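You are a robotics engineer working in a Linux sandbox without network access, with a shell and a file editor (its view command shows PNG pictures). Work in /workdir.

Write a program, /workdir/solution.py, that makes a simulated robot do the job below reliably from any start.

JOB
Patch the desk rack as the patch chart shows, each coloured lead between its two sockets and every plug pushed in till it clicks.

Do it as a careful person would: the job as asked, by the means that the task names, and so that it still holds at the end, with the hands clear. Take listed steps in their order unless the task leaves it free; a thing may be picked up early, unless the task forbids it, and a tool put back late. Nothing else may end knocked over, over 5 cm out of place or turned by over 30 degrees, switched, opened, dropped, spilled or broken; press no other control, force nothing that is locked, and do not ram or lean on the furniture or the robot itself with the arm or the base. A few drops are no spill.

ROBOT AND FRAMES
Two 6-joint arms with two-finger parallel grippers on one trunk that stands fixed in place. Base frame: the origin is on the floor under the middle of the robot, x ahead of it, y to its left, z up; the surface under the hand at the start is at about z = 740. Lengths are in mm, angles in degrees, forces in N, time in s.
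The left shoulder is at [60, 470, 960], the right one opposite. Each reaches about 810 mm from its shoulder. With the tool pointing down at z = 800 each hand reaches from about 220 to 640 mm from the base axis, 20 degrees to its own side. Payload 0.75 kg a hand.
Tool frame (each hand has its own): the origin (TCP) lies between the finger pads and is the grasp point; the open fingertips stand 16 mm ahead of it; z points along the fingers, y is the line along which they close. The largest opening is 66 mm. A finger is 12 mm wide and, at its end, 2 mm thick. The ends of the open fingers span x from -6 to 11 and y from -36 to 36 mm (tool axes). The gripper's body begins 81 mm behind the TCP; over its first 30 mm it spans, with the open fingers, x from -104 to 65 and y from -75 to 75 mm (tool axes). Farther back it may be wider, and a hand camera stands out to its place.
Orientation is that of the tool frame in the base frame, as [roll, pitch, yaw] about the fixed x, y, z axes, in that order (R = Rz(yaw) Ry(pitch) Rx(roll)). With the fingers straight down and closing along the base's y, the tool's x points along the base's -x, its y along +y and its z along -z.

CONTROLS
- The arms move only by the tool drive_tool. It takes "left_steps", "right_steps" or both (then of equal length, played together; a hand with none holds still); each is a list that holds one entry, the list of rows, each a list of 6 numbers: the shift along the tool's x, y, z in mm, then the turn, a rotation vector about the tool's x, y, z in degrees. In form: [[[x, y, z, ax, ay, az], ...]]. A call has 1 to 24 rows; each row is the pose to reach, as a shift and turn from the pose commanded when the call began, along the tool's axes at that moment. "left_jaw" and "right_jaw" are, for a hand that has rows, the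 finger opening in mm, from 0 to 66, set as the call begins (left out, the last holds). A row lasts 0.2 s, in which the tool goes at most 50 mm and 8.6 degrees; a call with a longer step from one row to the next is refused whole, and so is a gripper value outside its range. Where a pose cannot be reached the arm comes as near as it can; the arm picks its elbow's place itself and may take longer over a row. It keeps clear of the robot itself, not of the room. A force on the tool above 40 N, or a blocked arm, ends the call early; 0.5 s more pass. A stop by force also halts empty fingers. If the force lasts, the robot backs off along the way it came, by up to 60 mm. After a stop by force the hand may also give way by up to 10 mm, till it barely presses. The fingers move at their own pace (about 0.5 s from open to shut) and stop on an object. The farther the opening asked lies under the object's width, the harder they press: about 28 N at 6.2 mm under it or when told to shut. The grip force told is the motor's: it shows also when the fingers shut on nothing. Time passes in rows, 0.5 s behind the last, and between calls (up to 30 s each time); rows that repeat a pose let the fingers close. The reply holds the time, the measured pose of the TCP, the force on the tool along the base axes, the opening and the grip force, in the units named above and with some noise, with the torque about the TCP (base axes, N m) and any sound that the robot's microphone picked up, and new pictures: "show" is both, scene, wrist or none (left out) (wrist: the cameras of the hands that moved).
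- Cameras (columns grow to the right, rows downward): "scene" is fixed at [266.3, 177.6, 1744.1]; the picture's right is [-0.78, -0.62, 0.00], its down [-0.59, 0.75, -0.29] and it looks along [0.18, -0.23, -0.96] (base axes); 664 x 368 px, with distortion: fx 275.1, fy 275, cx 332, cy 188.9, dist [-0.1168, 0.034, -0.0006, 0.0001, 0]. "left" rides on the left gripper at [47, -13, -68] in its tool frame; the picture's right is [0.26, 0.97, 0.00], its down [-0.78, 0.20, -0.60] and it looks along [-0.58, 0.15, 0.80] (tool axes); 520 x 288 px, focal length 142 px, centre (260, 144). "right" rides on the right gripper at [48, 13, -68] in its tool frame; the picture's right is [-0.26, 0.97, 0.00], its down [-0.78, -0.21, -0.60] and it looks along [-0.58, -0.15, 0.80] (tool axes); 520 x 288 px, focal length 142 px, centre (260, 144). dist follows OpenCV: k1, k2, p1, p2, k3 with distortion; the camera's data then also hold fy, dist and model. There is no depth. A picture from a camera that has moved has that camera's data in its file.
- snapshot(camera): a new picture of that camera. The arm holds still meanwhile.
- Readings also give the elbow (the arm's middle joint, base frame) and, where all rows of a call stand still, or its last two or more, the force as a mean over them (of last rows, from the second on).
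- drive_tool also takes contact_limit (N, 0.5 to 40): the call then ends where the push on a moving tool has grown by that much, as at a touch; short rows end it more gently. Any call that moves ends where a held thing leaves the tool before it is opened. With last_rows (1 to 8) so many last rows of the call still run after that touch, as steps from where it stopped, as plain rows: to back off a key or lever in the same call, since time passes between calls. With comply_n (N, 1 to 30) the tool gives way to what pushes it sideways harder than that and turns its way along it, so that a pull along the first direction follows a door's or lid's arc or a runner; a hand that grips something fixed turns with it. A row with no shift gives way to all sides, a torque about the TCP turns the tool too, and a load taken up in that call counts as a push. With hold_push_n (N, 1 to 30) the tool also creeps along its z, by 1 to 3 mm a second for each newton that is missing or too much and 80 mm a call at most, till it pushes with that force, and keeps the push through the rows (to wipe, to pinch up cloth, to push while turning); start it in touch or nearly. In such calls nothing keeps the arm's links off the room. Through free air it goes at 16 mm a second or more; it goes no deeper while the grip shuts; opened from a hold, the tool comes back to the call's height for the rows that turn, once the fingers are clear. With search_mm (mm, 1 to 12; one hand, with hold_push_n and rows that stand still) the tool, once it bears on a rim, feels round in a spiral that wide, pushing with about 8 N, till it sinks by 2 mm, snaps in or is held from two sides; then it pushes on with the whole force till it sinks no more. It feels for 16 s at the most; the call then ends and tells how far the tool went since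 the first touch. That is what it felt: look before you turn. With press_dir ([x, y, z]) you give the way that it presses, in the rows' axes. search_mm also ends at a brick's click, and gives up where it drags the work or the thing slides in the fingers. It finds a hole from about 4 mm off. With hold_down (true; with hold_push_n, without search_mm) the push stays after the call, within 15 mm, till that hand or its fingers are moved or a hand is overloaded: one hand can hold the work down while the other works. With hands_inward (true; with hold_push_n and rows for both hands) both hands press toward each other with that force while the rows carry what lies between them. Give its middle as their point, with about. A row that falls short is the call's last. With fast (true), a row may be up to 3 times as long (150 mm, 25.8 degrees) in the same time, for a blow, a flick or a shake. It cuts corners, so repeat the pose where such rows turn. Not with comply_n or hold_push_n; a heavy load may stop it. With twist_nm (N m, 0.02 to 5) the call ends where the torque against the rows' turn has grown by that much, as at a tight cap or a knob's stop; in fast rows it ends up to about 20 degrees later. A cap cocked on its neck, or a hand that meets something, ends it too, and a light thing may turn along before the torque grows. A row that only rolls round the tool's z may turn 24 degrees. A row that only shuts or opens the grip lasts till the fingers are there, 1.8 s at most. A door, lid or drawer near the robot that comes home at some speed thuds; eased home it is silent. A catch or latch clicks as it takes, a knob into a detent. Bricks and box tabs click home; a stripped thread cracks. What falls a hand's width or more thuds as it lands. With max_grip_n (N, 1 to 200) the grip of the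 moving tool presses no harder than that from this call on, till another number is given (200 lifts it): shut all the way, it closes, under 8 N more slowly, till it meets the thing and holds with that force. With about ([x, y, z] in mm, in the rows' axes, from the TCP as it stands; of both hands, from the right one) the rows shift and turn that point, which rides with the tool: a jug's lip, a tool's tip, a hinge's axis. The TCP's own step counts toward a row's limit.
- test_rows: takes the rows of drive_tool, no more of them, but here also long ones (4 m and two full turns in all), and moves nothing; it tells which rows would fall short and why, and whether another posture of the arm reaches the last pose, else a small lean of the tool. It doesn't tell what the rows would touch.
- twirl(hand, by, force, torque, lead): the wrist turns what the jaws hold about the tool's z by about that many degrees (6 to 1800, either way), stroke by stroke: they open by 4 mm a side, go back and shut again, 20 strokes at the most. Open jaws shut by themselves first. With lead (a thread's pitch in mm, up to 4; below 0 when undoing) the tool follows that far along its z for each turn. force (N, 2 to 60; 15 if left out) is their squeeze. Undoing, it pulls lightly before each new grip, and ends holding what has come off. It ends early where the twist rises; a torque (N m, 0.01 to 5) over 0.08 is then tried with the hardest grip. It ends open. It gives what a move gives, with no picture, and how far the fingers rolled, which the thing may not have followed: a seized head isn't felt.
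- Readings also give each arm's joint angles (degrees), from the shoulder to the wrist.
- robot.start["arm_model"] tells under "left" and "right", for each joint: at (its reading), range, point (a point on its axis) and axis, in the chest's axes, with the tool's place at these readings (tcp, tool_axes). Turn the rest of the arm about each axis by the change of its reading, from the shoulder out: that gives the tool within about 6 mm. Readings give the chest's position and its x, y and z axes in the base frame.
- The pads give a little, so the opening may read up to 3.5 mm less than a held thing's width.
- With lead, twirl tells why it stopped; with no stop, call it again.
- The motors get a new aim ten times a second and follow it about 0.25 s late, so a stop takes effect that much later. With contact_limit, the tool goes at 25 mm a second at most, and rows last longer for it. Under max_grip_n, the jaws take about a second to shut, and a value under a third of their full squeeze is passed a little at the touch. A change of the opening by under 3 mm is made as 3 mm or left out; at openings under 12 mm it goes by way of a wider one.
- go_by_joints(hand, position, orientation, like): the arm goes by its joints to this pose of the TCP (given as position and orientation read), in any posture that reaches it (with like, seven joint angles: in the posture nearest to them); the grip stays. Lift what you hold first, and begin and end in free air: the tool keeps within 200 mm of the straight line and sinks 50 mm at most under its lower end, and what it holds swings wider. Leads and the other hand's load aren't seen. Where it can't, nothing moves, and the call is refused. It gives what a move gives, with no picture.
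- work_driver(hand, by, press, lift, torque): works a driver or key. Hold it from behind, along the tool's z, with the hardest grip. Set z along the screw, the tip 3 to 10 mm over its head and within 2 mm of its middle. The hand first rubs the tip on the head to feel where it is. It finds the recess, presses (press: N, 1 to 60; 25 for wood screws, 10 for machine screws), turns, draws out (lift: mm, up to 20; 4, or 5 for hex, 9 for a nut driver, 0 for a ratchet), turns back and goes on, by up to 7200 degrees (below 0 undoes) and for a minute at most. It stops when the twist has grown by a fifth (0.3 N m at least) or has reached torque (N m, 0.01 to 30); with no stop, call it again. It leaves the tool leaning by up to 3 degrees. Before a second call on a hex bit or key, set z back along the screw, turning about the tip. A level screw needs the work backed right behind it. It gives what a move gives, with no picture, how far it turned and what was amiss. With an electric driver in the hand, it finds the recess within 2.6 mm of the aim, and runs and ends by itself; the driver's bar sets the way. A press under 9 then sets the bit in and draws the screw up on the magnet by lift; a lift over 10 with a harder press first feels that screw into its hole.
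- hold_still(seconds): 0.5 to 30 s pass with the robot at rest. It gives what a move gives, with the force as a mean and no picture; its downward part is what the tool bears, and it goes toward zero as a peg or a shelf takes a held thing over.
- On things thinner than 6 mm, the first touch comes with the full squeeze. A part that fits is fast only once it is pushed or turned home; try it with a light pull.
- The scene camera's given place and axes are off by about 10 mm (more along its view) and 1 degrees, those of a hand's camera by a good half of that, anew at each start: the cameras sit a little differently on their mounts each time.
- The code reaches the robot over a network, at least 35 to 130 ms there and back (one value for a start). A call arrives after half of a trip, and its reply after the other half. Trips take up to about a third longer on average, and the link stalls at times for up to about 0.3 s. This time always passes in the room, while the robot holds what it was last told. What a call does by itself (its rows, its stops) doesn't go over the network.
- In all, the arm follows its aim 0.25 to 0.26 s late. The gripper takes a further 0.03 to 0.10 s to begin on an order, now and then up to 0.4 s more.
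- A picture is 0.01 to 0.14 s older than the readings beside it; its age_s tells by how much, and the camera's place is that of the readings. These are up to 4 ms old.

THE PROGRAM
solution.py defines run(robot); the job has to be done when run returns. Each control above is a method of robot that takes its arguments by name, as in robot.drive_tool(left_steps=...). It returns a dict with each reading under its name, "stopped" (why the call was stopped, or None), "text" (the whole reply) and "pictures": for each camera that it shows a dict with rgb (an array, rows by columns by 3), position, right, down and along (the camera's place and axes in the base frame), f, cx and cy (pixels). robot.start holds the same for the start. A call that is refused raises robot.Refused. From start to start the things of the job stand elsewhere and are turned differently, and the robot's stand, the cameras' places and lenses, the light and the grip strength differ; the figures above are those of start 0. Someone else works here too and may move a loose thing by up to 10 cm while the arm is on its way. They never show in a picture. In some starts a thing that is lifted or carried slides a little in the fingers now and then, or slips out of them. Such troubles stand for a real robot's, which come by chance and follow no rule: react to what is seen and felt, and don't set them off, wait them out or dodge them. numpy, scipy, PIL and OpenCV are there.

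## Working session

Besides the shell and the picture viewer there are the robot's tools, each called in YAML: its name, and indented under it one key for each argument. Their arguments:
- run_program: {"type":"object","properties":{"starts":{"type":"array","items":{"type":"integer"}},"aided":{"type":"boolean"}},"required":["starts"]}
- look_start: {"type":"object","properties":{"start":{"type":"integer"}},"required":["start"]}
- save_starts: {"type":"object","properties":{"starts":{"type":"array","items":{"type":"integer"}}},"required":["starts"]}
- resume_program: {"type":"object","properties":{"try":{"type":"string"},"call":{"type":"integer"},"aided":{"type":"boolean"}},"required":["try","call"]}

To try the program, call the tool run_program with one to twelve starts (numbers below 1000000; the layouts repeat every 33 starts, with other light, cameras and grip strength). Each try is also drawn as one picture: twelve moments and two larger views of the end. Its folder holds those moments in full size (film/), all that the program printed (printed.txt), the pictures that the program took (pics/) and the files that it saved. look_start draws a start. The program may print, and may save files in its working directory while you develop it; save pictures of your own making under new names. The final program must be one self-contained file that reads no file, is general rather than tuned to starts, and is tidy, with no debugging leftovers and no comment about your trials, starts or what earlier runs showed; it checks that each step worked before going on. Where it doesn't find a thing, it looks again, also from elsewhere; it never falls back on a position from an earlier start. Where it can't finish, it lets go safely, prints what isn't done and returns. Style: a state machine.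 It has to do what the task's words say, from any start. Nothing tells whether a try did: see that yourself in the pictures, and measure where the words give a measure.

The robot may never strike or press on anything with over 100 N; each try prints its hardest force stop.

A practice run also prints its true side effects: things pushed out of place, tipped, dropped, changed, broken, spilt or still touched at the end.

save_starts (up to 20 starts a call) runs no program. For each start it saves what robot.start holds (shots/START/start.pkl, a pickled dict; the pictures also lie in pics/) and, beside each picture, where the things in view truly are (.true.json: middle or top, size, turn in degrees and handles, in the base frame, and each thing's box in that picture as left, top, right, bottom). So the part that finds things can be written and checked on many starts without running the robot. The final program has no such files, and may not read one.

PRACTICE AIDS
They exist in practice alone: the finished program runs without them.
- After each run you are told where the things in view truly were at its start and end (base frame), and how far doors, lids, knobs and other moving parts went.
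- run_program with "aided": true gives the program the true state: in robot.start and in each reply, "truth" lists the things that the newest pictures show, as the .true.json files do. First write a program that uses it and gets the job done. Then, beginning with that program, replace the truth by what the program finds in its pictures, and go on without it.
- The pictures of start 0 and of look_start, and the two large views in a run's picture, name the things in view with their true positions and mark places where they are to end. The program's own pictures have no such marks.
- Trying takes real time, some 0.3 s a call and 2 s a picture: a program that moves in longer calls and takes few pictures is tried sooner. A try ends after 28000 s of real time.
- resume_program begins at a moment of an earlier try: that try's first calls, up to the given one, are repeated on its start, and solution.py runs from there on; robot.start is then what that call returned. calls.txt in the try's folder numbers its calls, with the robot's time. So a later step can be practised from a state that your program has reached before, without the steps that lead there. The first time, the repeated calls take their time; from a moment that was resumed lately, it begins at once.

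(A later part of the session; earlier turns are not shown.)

View /workdir/runs/037_start6022/film.png

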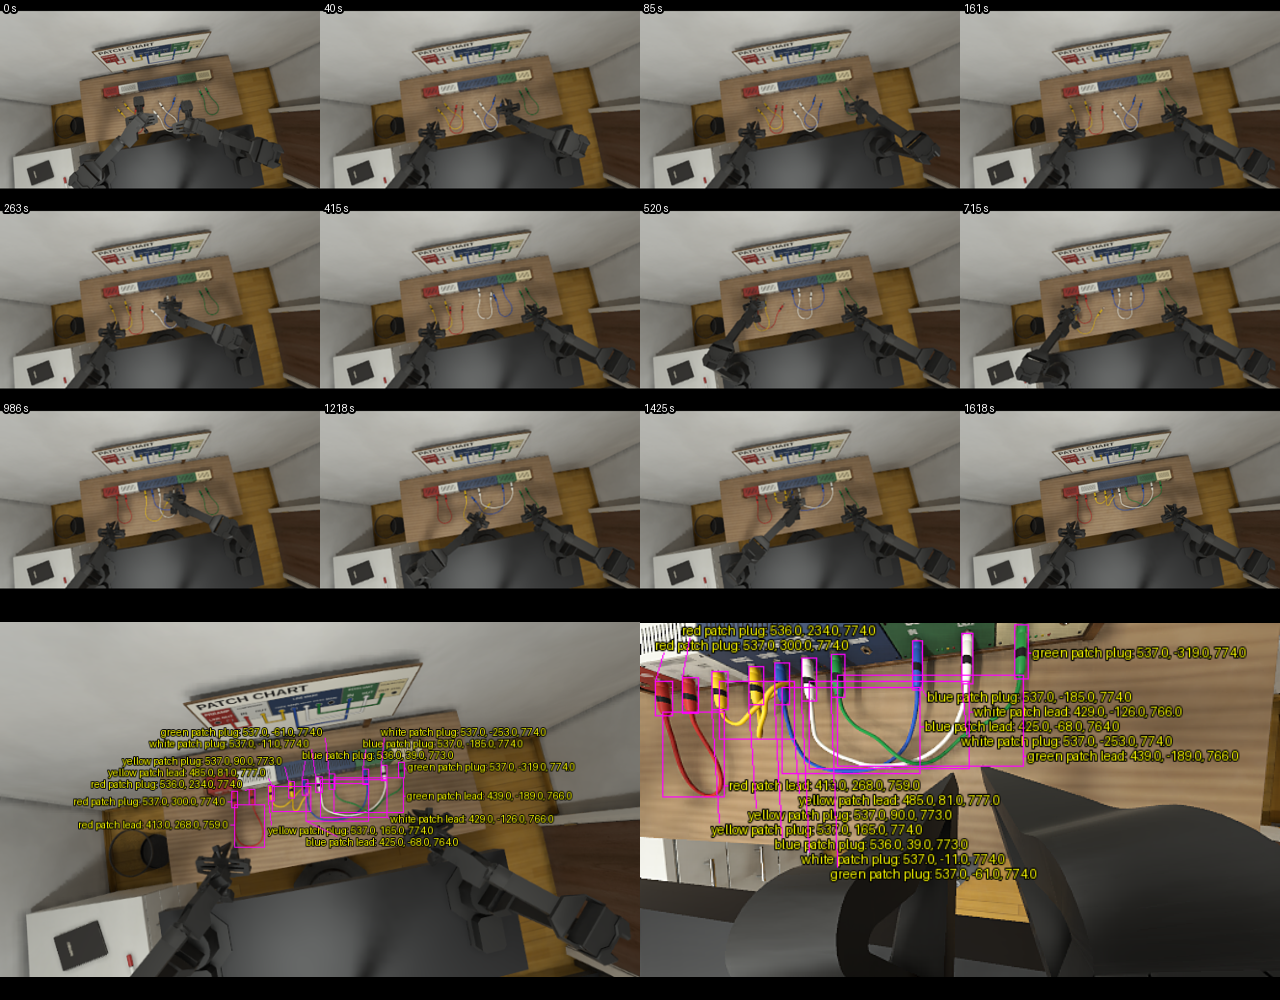

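run_program:
  starts: [7029,7030,7032,7034,7036,7038,7040,7042,7048,7049,7050,7051]
  aided: false

```text
start 7029: the program ran to its end; ended at 851 s after 340 calls; force stops 0; side effects: none; picture: runs/038_start7029/film.png
truly, at the start (base frame, mm): red patch lead middle [356.0, 104.0, 744.0]; red patch plug middle [482.0, 100.0, 747.0], turned -104.0 degrees; red patch plug middle [469.0, 49.0, 747.0], turned -104.0 degrees; yellow patch lead middle [345.0, 232.0, 744.0]; yellow patch plug middle [469.0, 208.0, 747.0], turned -113.0 degrees; yellow patch plug middle [449.0, 160.0, 747.0], turned -113.0 degrees; blue patch lead middle [362.0, -219.0, 744.0]; blue patch plug middle [488.0, -202.0, 747.0], turned -94.0 degrees; blue patch plug middle [484.0, -254.0, 747.0], turned -94.0 degrees; white patch lead middle [343.0, -17.0, 744.0]; white patch plug middle [463.0, -57.0, 747.0], turned -120.0 degrees; white patch plug middle [437.0, -102.0, 747.0], turned -120.0 degrees; green patch lead middle [356.0, -354.0, 744.0]; green patch plug middle [481.0, -331.0, 747.0], turned -91.0 degrees; green patch plug middle [479.0, -383.0, 747.0], turned -91.0 degrees
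truly, at the end (base frame, mm): red patch lead middle [413.0, 214.0, 763.0]; red patch plug middle [537.0, 250.0, 774.0], turned -90.0 degrees; red patch plug middle [537.0, 184.0, 774.0], turned -90.0 degrees; yellow patch lead middle [424.0, 70.0, 762.0]; yellow patch plug middle [537.0, 40.0, 774.0], turned -90.0 degrees; yellow patch plug middle [537.0, 115.0, 774.0], turned -89.0 degrees; blue patch lead middle [425.0, -124.0, 763.0]; blue patch plug middle [537.0, -11.0, 774.0], turned -88.0 degrees; blue patch plug middle [537.0, -235.0, 774.0], turned -92.0 degrees; white patch lead middle [429.0, -180.0, 764.0]; white patch plug middle [537.0, -61.0, 774.0], turned -89.0 degrees; white patch plug middle [537.0, -304.0, 774.0], turned -90.0 degrees; green patch lead middle [432.0, -239.0, 766.0]; green patch plug middle [537.0, -111.0, 774.0], turned -88.0 degrees; green patch plug middle [537.0, -369.0, 774.0], turned -92.0 degrees
All leads are patched.

start 7030: the program ran to its end; ended at 1045 s after 394 calls; force stops 0; side effects: none; picture: runs/038_start7030/film.png
truly, at the start (base frame, mm): red patch lead middle [296.0, 206.0, 745.0]; red patch plug middle [419.0, 211.0, 747.0], turned -98.0 degrees; red patch plug middle [417.0, 164.0, 747.0], turned -99.0 degrees; yellow patch lead middle [335.0, 286.0, 745.0]; yellow patch plug middle [457.0, 319.0, 747.0], turned -86.0 degrees; yellow patch plug middle [461.0, 269.0, 747.0], turned -87.0 degrees; blue patch lead middle [345.0, -96.0, 744.0]; blue patch plug middle [459.0, -41.0, 747.0], turned -77.0 degrees; blue patch plug middle [471.0, -92.0, 747.0], turned -76.0 degrees; white patch lead middle [360.0, 78.0, 744.0]; white patch plug middle [481.0, 115.0, 747.0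], turned -85.0 degrees; white patch plug middle [485.0, 63.0, 747.0], turned -85.0 degrees; green patch lead middle [350.0, -302.0, 744.0]; green patch plug middle [452.0, -227.0, 747.0], turned -65.0 degrees; green patch plug middle [474.0, -274.0, 747.0], turned -65.0 degrees
truly, at the end (base frame, mm): red patch lead middle [422.0, 316.0, 763.0]; red patch plug middle [537.0, 284.0, 774.0], turned -90.0 degrees; red patch plug middle [537.0, 350.0, 774.0], turned -89.0 degrees; yellow patch lead middle [414.0, 178.0, 762.0]; yellow patch plug middle [537.0, 216.0, 774.0], turned -90.0 degrees; yellow patch plug middle [537.0, 140.0, 774.0], turned -90.0 degrees; blue patch lead middle [425.0, -24.0, 764.0]; blue patch plug middle [537.0, 89.0, 774.0], turned -88.0 degrees; blue patch plug middle [537.0, -135.0, 774.0], turned -92.0 degrees; white patch lead middle [429.0, -79.0, 763.0]; white patch plug middle [536.0, 39.0, 774.0], turned -88.0 degrees; white patch plug middle [537.0, -203.0, 774.0], turned -91.0 degrees; green patch lead middle [432.0, -139.0, 765.0]; green patch plug middle [537.0, -11.0, 774.0], turned -88.0 degrees; green patch plug middle [537.0, -269.0, 774.0], turned -92.0 degrees
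All leads are patched.

start 7032: the program ran to its end; ended at 917 s after 363 calls; force stops 0; side effects: none; picture: runs/038_start7032/film.png
truly, at the start (base frame, mm): red patch lead middle [353.0, 80.0, 744.0]; red patch plug middle [483.0, 88.0, 747.0], turned -98.0 degrees; red patch plug middle [467.0, 39.0, 747.0], turned -96.0 degrees; yellow patch lead middle [350.0, 98.0, 747.0]; yellow patch plug middle [431.0, 194.0, 747.0], turned -52.0 degrees; yellow patch plug middle [464.0, 155.0, 748.0], turned -53.0 degrees; blue patch lead middle [341.0, -190.0, 744.0]; blue patch plug middle [466.0, -208.0, 747.0], turned -110.0 degrees; blue patch plug middle [448.0, -257.0, 747.0], turned -110.0 degrees; white patch lead middle [343.0, -31.0, 744.0]; white patch plug middle [470.0, -31.0, 747.0], turned -102.0 degrees; white patch plug middle [459.0, -82.0, 747.0], turned -101.0 degrees; green patch lead middle [287.0, -396.0, 743.0]; green patch plug middle [408.0, -358.0, 747.0], turned -85.0 degrees; green patch plug middle [413.0, -410.0, 747.0], turned -84.0 degrees
truly, at the end (base frame, mm): red patch lead middle [413.0, 166.0, 762.0]; red patch plug middle [537.0, 200.0, 774.0], turned -90.0 degrees; red patch plug middle [536.0, 134.0, 774.0], turned -90.0 degrees; yellow patch lead middle [425.0, 15.0, 761.0]; yellow patch plug middle [537.0, -9.0, 774.0], turned -91.0 degrees; yellow patch plug middle [537.0, 65.0, 774.0], turned -89.0 degrees; blue patch lead middle [426.0, -172.0, 761.0]; blue patch plug middle [537.0, -61.0, 774.0], turned -89.0 degrees; blue patch plug middle [537.0, -285.0, 774.0], turned -92.0 degrees; white patch lead middle [436.0, -232.0, 769.0]; white patch plug middle [537.0, -353.0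, 774.0], turned -91.0 degrees; white patch plug middle [537.0, -111.0, 774.0], turned -89.0 degrees; green patch lead middle [433.0, -290.0, 768.0]; green patch plug middle [537.0, -161.0, 774.0], turned -88.0 degrees; green patch plug middle [537.0, -419.0, 774.0], turned -92.0 degrees
green plug for socket 8: lift ended early: stopped in row 9 (right hand): the held thing left the tool; the commanded pose is now the measured one
All leads are patched.

start 7034: the program ran to its end; ended at 895 s after 355 calls; force stops 0; side effects: none; picture: runs/038_start7034/film.png
truly, at the start (base frame, mm): red patch lead middle [330.0, 183.0, 746.0]; red patch plug middle [457.0, 180.0, 747.0], turned -103.0 degrees; red patch plug middle [443.0, 123.0, 747.0], turned -106.0 degrees; yellow patch lead middle [356.0, 224.0, 744.0]; yellow patch plug middle [473.0, 272.0, 747.0], turned -80.0 degrees; yellow patch plug middle [482.0, 221.0, 747.0], turned -79.0 degrees; blue patch lead middle [327.0, -183.0, 744.0]; blue patch plug middle [427.0, -116.0, 747.0], turned -59.0 degrees; blue patch plug middle [453.0, -160.0, 747.0], turned -59.0 degrees; white patch lead middle [338.0, 38.0, 744.0]; white patch plug middle [460.0, 72.0, 747.0], turned -86.0 degrees; white patch plug middle [462.0, 21.0, 747.0], turned -87.0 degrees; green patch lead middle [275.0, -276.0, 743.0]; green patch plug middle [397.0, -243.0, 747.0], turned -87.0 degrees; green patch plug middle [400.0, -295.0, 747.0], turned -87.0 degrees
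truly, at the end (base frame, mm): red patch lead middle [414.0, 266.0, 760.0]; red patch plug middle [537.0, 300.0, 774.0], turned -90.0 degrees; red patch plug middle [537.0, 234.0, 774.0], turned -90.0 degrees; yellow patch lead middle [423.0, 123.0, 763.0]; yellow patch plug middle [536.0, 91.0, 774.0], turned -91.0 degrees; yellow patch plug middle [537.0, 165.0, 774.0], turned -89.0 degrees; blue patch lead middle [425.0, -69.0, 766.0]; blue patch plug middle [537.0, 39.0, 774.0], turned -87.0 degrees; blue patch plug middle [537.0, -185.0, 773.0], turned -91.0 degrees; white patch lead middle [428.0, -129.0, 762.0]; white patch plug middle [537.0, -11.0, 774.0], turned -88.0 degrees; white patch plug middle [536.0, -253.0, 774.0], turned -92.0 degrees; green patch lead middle [432.0, -190.0, 764.0]; green patch plug middle [537.0, -61.0, 774.0], turned -88.0 degrees; green patch plug middle [537.0, -319.0, 774.0], turned -92.0 degrees
All leads are patched.

start 7036: the program ran to its end; ended at 978 s after 384 calls; force stops 0; side effects: none; picture: runs/038_start7036/film.png
truly, at the start (base frame, mm): red patch lead middle [292.0, 173.0, 744.0]; red patch plug middle [418.0, 182.0, 747.0], turned -98.0 degrees; red patch plug middle [411.0, 130.0, 747.0], turned -98.0 degrees; yellow patch lead middle [281.0, 357.0, 743.0]; yellow patch plug middle [406.0, 340.0, 747.0], turned -109.0 degrees; yellow patch plug middle [389.0, 291.0, 747.0], turned -109.0 degrees; blue patch lead middle [329.0, -130.0, 744.0]; blue patch plug middle [455.0, -115.0, 747.0], turned -95.0 degrees; blue patch plug middle [450.0, -167.0, 747.0], turned -95.0 degrees; white patch lead middle [320.0, 20.0, 744.0]; white patch plug middle [445.0, 42.0,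 747.0], turned -92.0 degrees; white patch plug middle [443.0, -10.0, 747.0], turned -92.0 degrees; green patch lead middle [366.0, -252.0, 744.0]; green patch plug middle [493.0, -247.0, 747.0], turned -99.0 degrees; green patch plug middle [484.0, -298.0, 747.0], turned -99.0 degrees
truly, at the end (base frame, mm): red patch lead middle [413.0, 316.0, 763.0]; red patch plug middle [537.0, 350.0, 774.0], turned -90.0 degrees; red patch plug middle [537.0, 284.0, 774.0], turned -90.0 degrees; yellow patch lead middle [424.0, 170.0, 762.0]; yellow patch plug middle [537.0, 141.0, 774.0], turned -91.0 degrees; yellow patch plug middle [536.0, 215.0, 774.0], turned -89.0 degrees; blue patch lead middle [426.0, -25.0, 760.0]; blue patch plug middle [537.0, 89.0, 774.0], turned -88.0 degrees; blue patch plug middle [537.0, -135.0, 774.0], turned -91.0 degrees; white patch lead middle [429.0, -80.0, 762.0]; white patch plug middle [536.0, 39.0, 774.0], turned -88.0 degrees; white patch plug middle [537.0, -204.0, 774.0], turned -91.0 degrees; green patch lead middle [432.0, -139.0, 765.0]; green patch plug middle [537.0, -11.0, 774.0], turned -88.0 degrees; green patch plug middle [537.0, -269.0, 774.0], turned -92.0 degrees
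green plug for socket 8: carry ended early: stopped in row 5 (right hand): the held thing left the tool; the commanded pose is now the measured one
green plug for socket 8: it isn't home
All leads are patched.

start 7038: the program ran to its end; ended at 891 s after 345 calls; force stops 0; side effects: none; picture: runs/038_start7038/film.png
truly, at the start (base frame, mm): red patch lead middle [295.0, 104.0, 744.0]; red patch plug middle [400.0, 167.0, 747.0], turned -71.0 degrees; red patch plug middle [423.0, 122.0, 747.0], turned -71.0 degrees; yellow patch lead middle [297.0, 256.0, 744.0]; yellow patch plug middle [390.0, 341.0, 747.0], turned -59.0 degrees; yellow patch plug middle [416.0, 296.0, 747.0], turned -59.0 degrees; blue patch lead middle [275.0, -91.0, 744.0]; blue patch plug middle [392.0, -38.0, 747.0], turned -78.0 degrees; blue patch plug middle [398.0, -91.0, 747.0], turned -75.0 degrees; white patch lead middle [291.0, 43.0, 746.0]; white patch plug middle [412.0, 79.0, 747.0], turned -86.0 degrees; white patch plug middle [418.0, 20.0, 747.0], turned -88.0 degrees; green patch lead middle [296.0, -229.0, 748.0]; green patch plug middle [421.0, -205.0, 747.0], turned 107.0 degrees; green patch plug middle [400.0, -246.0, 748.0], turned 72.0 degrees
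truly, at the end (base frame, mm): red patch lead middle [364.0, 317.0, 762.0]; red patch plug middle [487.0, 350.0, 774.0], turned -90.0 degrees; red patch plug middle [487.0, 284.0, 774.0], turned -90.0 degrees; yellow patch lead middle [374.0, 171.0, 762.0]; yellow patch plug middle [487.0, 141.0, 774.0], turned -91.0 degrees; yellow patch plug middle [487.0, 215.0, 774.0], turned -89.0 degrees; blue patch lead middle [375.0, -27.0, 765.0]; blue patch plug middle [487.0, 89.0, 774.0], turned -88.0 degrees; blue patch plug middle [487.0, -135.0, 774.0], turned -91.0 degrees; white patch lead middle [378.0, -78.0, 765.0]; white patch plug middle [487.0, 39.0, 774.0], turned -89.0 degrees; white patch plug middle [486.0, -203.0, 774.0], turned -92.0 degrees; green patch lead middle [385.0, -138.0, 772.0]; green patch plug middle [487.0, -11.0, 774.0], turned 92.0 degrees; green patch plug middle [487.0, -269.0, 774.0], turned 89.0 degrees
All leads are patched.

start 7040: the program ran to its end; ended at 834 s after 326 calls; force stops 0; side effects: none; picture: runs/038_start7040/film.png
truly, at the start (base frame, mm): red patch lead middle [328.0, 109.0, 744.0]; red patch plug middle [454.0, 113.0, 747.0], turned -100.0 degrees; red patch plug middle [445.0, 61.0, 747.0], turned -100.0 degrees; yellow patch lead middle [363.0, 359.0, 744.0]; yellow patch plug middle [487.0, 337.0, 747.0], turned -112.0 degrees; yellow patch plug middle [468.0, 288.0, 747.0], turned -112.0 degrees; blue patch lead middle [350.0, -260.0, 750.0]; blue patch plug middle [321.0, -131.0, 747.0], turned -1.0 degrees; blue patch plug middle [442.0, -151.0, 748.0], turned -30.0 degrees; white patch lead middle [333.0, -8.0, 744.0]; white patch plug middle [459.0, -5.0, 747.0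], turned -100.0 degrees; white patch plug middle [450.0, -56.0, 747.0], turned -100.0 degrees; green patch lead middle [342.0, -246.0, 744.0]; green patch plug middle [471.0, -229.0, 747.0], turned -94.0 degrees; green patch plug middle [459.0, -281.0, 747.0], turned -92.0 degrees
truly, at the end (base frame, mm): red patch lead middle [422.0, 267.0, 764.0]; red patch plug middle [537.0, 234.0, 774.0], turned -91.0 degrees; red patch plug middle [537.0, 300.0, 774.0], turned -89.0 degrees; yellow patch lead middle [425.0, 118.0, 762.0]; yellow patch plug middle [537.0, 90.0, 774.0], turned -91.0 degrees; yellow patch plug middle [537.0, 166.0, 774.0], turned -89.0 degrees; blue patch lead middle [426.0, -75.0, 760.0]; blue patch plug middle [537.0, 39.0, 774.0], turned -88.0 degrees; blue patch plug middle [537.0, -185.0, 774.0], turned -91.0 degrees; white patch lead middle [429.0, -131.0, 762.0]; white patch plug middle [536.0, -11.0, 774.0], turned -88.0 degrees; white patch plug middle [537.0, -254.0, 774.0], turned -90.0 degrees; green patch lead middle [432.0, -190.0, 767.0]; green patch plug middle [537.0, -61.0, 774.0], turned -88.0 degrees; green patch plug middle [537.0, -319.0, 774.0], turned -92.0 degrees
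All leads are patched.

start 7042: the program ran to its end; ended at 1095 s after 386 calls; force stops 0; side effects: none; picture: runs/038_start7042/film.png
truly, at the start (base frame, mm): red patch lead middle [296.0, 143.0, 744.0]; red patch plug middle [422.0, 159.0, 747.0], turned -94.0 degrees; red patch plug middle [418.0, 108.0, 747.0], turned -94.0 degrees; yellow patch lead middle [326.0, 323.0, 744.0]; yellow patch plug middle [452.0, 326.0, 747.0], turned -100.0 degrees; yellow patch plug middle [443.0, 275.0, 747.0], turned -100.0 degrees; blue patch lead middle [307.0, -138.0, 746.0]; blue patch plug middle [432.0, -113.0, 747.0], turned -91.0 degrees; blue patch plug middle [429.0, -167.0, 747.0], turned -91.0 degrees; white patch lead middle [359.0, 17.0, 744.0]; white patch plug middle [477.0, 61.0, 747.0], turned -82.0 degrees; white patch plug middle [485.0, 9.0, 747.0], turned -82.0 degrees; green patch lead middle [313.0, -234.0, 745.0]; green patch plug middle [437.0, -254.0, 747.0], turned -110.0 degrees; green patch plug middle [420.0, -302.0, 747.0], turned -110.0 degrees
truly, at the end (base frame, mm): red patch lead middle [414.0, 267.0, 761.0]; red patch plug middle [537.0, 300.0, 774.0], turned -90.0 degrees; red patch plug middle [537.0, 234.0, 774.0], turned -90.0 degrees; yellow patch lead middle [424.0, 120.0, 762.0]; yellow patch plug middle [537.0, 90.0, 774.0], turned -91.0 degrees; yellow patch plug middle [537.0, 166.0, 774.0], turned -89.0 degrees; blue patch lead middle [429.0, -87.0, 764.0]; blue patch plug middle [536.0, 39.0, 773.0], turned -87.0 degrees; blue patch plug middle [537.0, -186.0, 773.0], turned -90.0 degrees; white patch lead middle [431.0, -121.0, 766.0]; white patch plug middle [537.0, -10.0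, 774.0], turned -89.0 degrees; white patch plug middle [537.0, -253.0, 774.0], turned -91.0 degrees; green patch lead middle [432.0, -188.0, 765.0]; green patch plug middle [537.0, -61.0, 774.0], turned -88.0 degrees; green patch plug middle [536.0, -319.0, 774.0], turned -92.0 degrees
All leads are patched.

start 7048: the program ran to its end; ended at 969 s after 382 calls; force stops 0; side effects: none; picture: runs/038_start7048/film.png
truly, at the start (base frame, mm): red patch lead middle [368.0, 255.0, 744.0]; red patch plug middle [488.0, 213.0, 747.0], turned -121.0 degrees; red patch plug middle [461.0, 169.0, 747.0], turned -121.0 degrees; yellow patch lead middle [267.0, 344.0, 743.0]; yellow patch plug middle [392.0, 319.0, 747.0], turned -113.0 degrees; yellow patch plug middle [370.0, 273.0, 747.0], turned -112.0 degrees; blue patch lead middle [328.0, -130.0, 748.0]; blue patch plug middle [454.0, -103.0, 747.0], turned 108.0 degrees; blue patch plug middle [432.0, -143.0, 748.0], turned 72.0 degrees; white patch lead middle [353.0, -45.0, 746.0]; white patch plug middle [445.0, 36.0, 747.0], turned -65.0 degrees; white patch plug middle [484.0, -19.0, 747.0], turned -68.0 degrees; green patch lead middle [301.0, -198.0, 744.0]; green patch plug middle [424.0, -172.0, 747.0], turned -90.0 degrees; green patch plug middle [424.0, -224.0, 747.0], turned -90.0 degrees
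truly, at the end (base frame, mm): red patch lead middle [413.0, 315.0, 760.0]; red patch plug middle [537.0, 350.0, 774.0], turned -90.0 degrees; red patch plug middle [537.0, 284.0, 774.0], turned -90.0 degrees; yellow patch lead middle [424.0, 172.0, 763.0]; yellow patch plug middle [537.0, 141.0, 774.0], turned -91.0 degrees; yellow patch plug middle [537.0, 216.0, 774.0], turned -89.0 degrees; blue patch lead middle [426.0, -22.0, 761.0]; blue patch plug middle [537.0, 89.0, 774.0], turned -89.0 degrees; blue patch plug middle [537.0, -135.0, 774.0], turned -91.0 degrees; white patch lead middle [429.0, -81.0, 764.0]; white patch plug middle [537.0, 39.0, 774.0], turned -88.0 degrees; white patch plug middle [537.0, -203.0, 774.0], turned -92.0 degrees; green patch lead middle [432.0, -140.0, 767.0]; green patch plug middle [537.0, -11.0, 774.0], turned -88.0 degrees; green patch plug middle [537.0, -269.0, 774.0], turned -92.0 degrees
green plug for socket 8: it doesn't go in
All leads are patched.

start 7049: the program ran to its end; ended at 850 s after 341 calls; force stops 0; side effects: none; picture: runs/038_start7049/film.png
truly, at the start (base frame, mm): red patch lead middle [292.0, 122.0, 747.0]; red patch plug middle [394.0, 146.0, 748.0], turned 113.0 degrees; red patch plug middle [417.0, 103.0, 747.0], turned 75.0 degrees; yellow patch lead middle [331.0, 239.0, 744.0]; yellow patch plug middle [431.0, 317.0, 747.0], turned -64.0 degrees; yellow patch plug middle [454.0, 270.0, 747.0], turned -64.0 degrees; blue patch lead middle [342.0, -78.0, 744.0]; blue patch plug middle [458.0, -121.0, 747.0], turned -124.0 degrees; blue patch plug middle [433.0, -168.0, 747.0], turned -122.0 degrees; white patch lead middle [339.0, 9.0, 746.0];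 white patch plug middle [467.0, -6.0, 747.0], turned -108.0 degrees; white patch plug middle [444.0, -61.0, 747.0], turned -112.0 degrees; green patch lead middle [340.0, -307.0, 744.0]; green patch plug middle [452.0, -247.0, 747.0], turned -74.0 degrees; green patch plug middle [466.0, -297.0, 747.0], turned -74.0 degrees
truly, at the end (base frame, mm): red patch lead middle [421.0, 264.0, 771.0]; red patch plug middle [537.0, 300.0, 774.0], turned 91.0 degrees; red patch plug middle [537.0, 234.0, 774.0], turned 89.0 degrees; yellow patch lead middle [423.0, 123.0, 763.0]; yellow patch plug middle [537.0, 91.0, 774.0], turned -91.0 degrees; yellow patch plug middle [537.0, 166.0, 774.0], turned -89.0 degrees; blue patch lead middle [426.0, -75.0, 761.0]; blue patch plug middle [537.0, 39.0, 774.0], turned -88.0 degrees; blue patch plug middle [537.0, -185.0, 774.0], turned -91.0 degrees; white patch lead middle [429.0, -130.0, 760.0]; white patch plug middle [537.0, -11.0, 774.0], turned -88.0 degrees; white patch plug middle [536.0, -253.0, 774.0], turned -91.0 degrees; green patch lead middle [433.0, -189.0, 764.0]; green patch plug middle [537.0, -61.0, 774.0], turned -88.0 degrees; green patch plug middle [537.0, -319.0, 774.0], turned -92.0 degrees
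All leads are patched.

start 7050: the program ran to its end; ended at 990 s after 347 calls; force stops 0; side effects: none; picture: runs/038_start7050/film.png
truly, at the start (base frame, mm): red patch lead middle [291.0, 251.0, 744.0]; red patch plug middle [415.0, 229.0, 747.0], turned -112.0 degrees; red patch plug middle [396.0, 181.0, 747.0], turned -112.0 degrees; yellow patch lead middle [307.0, 363.0, 744.0]; yellow patch plug middle [433.0, 370.0, 747.0], turned -98.0 degrees; yellow patch plug middle [426.0, 319.0, 747.0], turned -98.0 degrees; blue patch lead middle [285.0, -86.0, 746.0]; blue patch plug middle [393.0, -15.0, 747.0], turned -65.0 degrees; blue patch plug middle [397.0, -45.0, 747.0], turned -60.0 degrees; white patch lead middle [316.0, 48.0, 744.0]; white patch plug middle [433.0, 97.0, 747.0], turned -79.0 degrees; white patch plug middle [442.0, 46.0, 747.0], turned -79.0 degrees; green patch lead middle [260.0, -164.0, 745.0]; green patch plug middle [374.0, -123.0, 747.0], turned -82.0 degrees; green patch plug middle [392.0, -176.0, 747.0], turned -85.0 degrees
truly, at the end (base frame, mm): red patch lead middle [364.0, 367.0, 760.0]; red patch plug middle [487.0, 400.0, 774.0], turned -90.0 degrees; red patch plug middle [487.0, 334.0, 774.0], turned -90.0 degrees; yellow patch lead middle [373.0, 228.0, 762.0]; yellow patch plug middle [487.0, 191.0, 774.0], turned -91.0 degrees; yellow patch plug middle [487.0, 265.0, 774.0], turned -89.0 degrees; blue patch lead middle [376.0, 22.0, 761.0]; blue patch plug middle [487.0, 139.0, 774.0], turned -88.0 degrees; blue patch plug middle [487.0, -85.0, 774.0], turned -91.0 degrees; white patch lead middle [379.0, -28.0, 765.0]; white patch plug middle [487.0, 89.0, 774.0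], turned -89.0 degrees; white patch plug middle [487.0, -154.0, 774.0], turned -90.0 degrees; green patch lead middle [389.0, -89.0, 766.0]; green patch plug middle [487.0, -219.0, 774.0], turned -91.0 degrees; green patch plug middle [487.0, 39.0, 774.0], turned -88.0 degrees
All leads are patched.

start 7051: the program ran to its end; ended at 991 s after 371 calls; force stops 0; side effects: none; picture: runs/038_start7051/film.png
truly, at the start (base frame, mm): red patch lead middle [322.0, 151.0, 744.0]; red patch plug middle [448.0, 148.0, 747.0], turned -104.0 degrees; red patch plug middle [436.0, 97.0, 747.0], turned -103.0 degrees; yellow patch lead middle [279.0, 310.0, 743.0]; yellow patch plug middle [399.0, 271.0, 747.0], turned -120.0 degrees; yellow patch plug middle [374.0, 226.0, 747.0], turned -120.0 degrees; blue patch lead middle [304.0, -172.0, 745.0]; blue patch plug middle [423.0, -131.0, 747.0], turned -83.0 degrees; blue patch plug middle [431.0, -181.0, 747.0], turned -83.0 degrees; white patch lead middle [320.0, -48.0, 744.0]; white patch plug middle [445.0, -28.0, 747.0], turned -93.0 degrees; white patch plug middle [443.0, -80.0, 747.0], turned -93.0 degrees; green patch lead middle [300.0, -243.0, 745.0]; green patch plug middle [421.0, -280.0, 747.0], turned -119.0 degrees; green patch plug middle [396.0, -326.0, 747.0], turned -119.0 degrees
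truly, at the end (base frame, mm): red patch lead middle [413.0, 266.0, 761.0]; red patch plug middle [537.0, 300.0, 774.0], turned -90.0 degrees; red patch plug middle [537.0, 234.0, 774.0], turned -90.0 degrees; yellow patch lead middle [423.0, 121.0, 763.0]; yellow patch plug middle [537.0, 91.0, 774.0], turned -91.0 degrees; yellow patch plug middle [536.0, 165.0, 774.0], turned -89.0 degrees; blue patch lead middle [425.0, -79.0, 764.0]; blue patch plug middle [537.0, 39.0, 774.0], turned -88.0 degrees; blue patch plug middle [537.0, -185.0, 773.0], turned -91.0 degrees; white patch lead middle [429.0, -127.0, 766.0]; white patch plug middle [537.0, -11.0, 774.0], turned -89.0 degrees; white patch plug middle [537.0, -253.0, 774.0], turned -91.0 degrees; green patch lead middle [436.0, -189.0, 766.0]; green patch plug middle [537.0, -319.0, 774.0], turned -91.0 degrees; green patch plug middle [537.0, -61.0, 774.0], turned -88.0 degrees
yellow plug for socket 5: lift ended early: stopped in row 10 (left hand): the held thing left the tool; the commanded pose is now the measured one
All leads are patched.
```

```bash
cd /workdir && cmp solution.py solution_037.py && wc -l solution.py && ls runs | tail -30 && sed -n 1,60p solution.py
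```

```text
2473 solution.py
036_start5064
036_start5076
036_start5079
036_start5097
036_start5130
036_start5163
037_start6008
037_start6010
037_start6012
037_start6014
037_start6016
037_start6018
037_start6020
037_start6021
037_start6022
037_start6023
037_start6024
037_start6034
038_start7029
038_start7030
038_start7032
038_start7034
038_start7036
038_start7038
038_start7040
038_start7042
038_start7048
038_start7049
038_start7050
038_start7051
"""Patch the desk rack as its patch chart shows.

The job is a state machine (class Job, at the end of the file):

    find_rack > find_cameras > calibrate > read_chart > survey
    survey > approach > grasp > lift > carry > enter > push > release > withdraw > survey
    survey > inspect > finish

study_leads, drag and lay_down sort out leads that are in each other's way; clear_view, back_out, regrip, put_back
and recover mend a step that didn't work. The readings are off by millimetres and degrees, so each arm keeps learning
where its hand truly is from the rack in its own camera. Lengths are in mm, angles in degrees and forces in N.
"""
from collections import Counter, defaultdict, namedtuple
from functools import lru_cache
from itertools import combinations, product
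from math import copysign, exp

import cv2
import numpy as np
from scipy.optimize import linear_sum_assignment
from scipy.spatial.transform import Rotation

X, Y, Z = np.eye(3)
HANDS = ("left", "right")


# ---------------------------------------------------------------- geometry

def rot(vector):
    """Matrix of a rotation vector in degrees."""
    return cv2.Rodrigues(np.radians(np.asarray(vector, float)))[0]


def unrot(matrix):
    """Rotation vector in degrees of a matrix."""
    return np.degrees(Rotation.from_matrix(matrix).as_rotvec())


def unit(v):
    return v / (np.linalg.norm(v, axis=-1, keepdims=True) + 1e-12)


def heading(yaw):
    return np.array([np.cos(np.radians(yaw)), np.sin(np.radians(yaw)), 0.0])


def bearing(direction):
    return np.degrees(np.arctan2(direction[1], direction[0]))


def yaw_of(pose):
    return bearing(pose.R[:, 0])


class Pose:
    """A rigid frame: its origin p and its axes, the columns of R."""

    def __init__(self, p, R=np.eye(3)):
        self.p = np.array(p, float)
        self.R = np.array(R, float)
```

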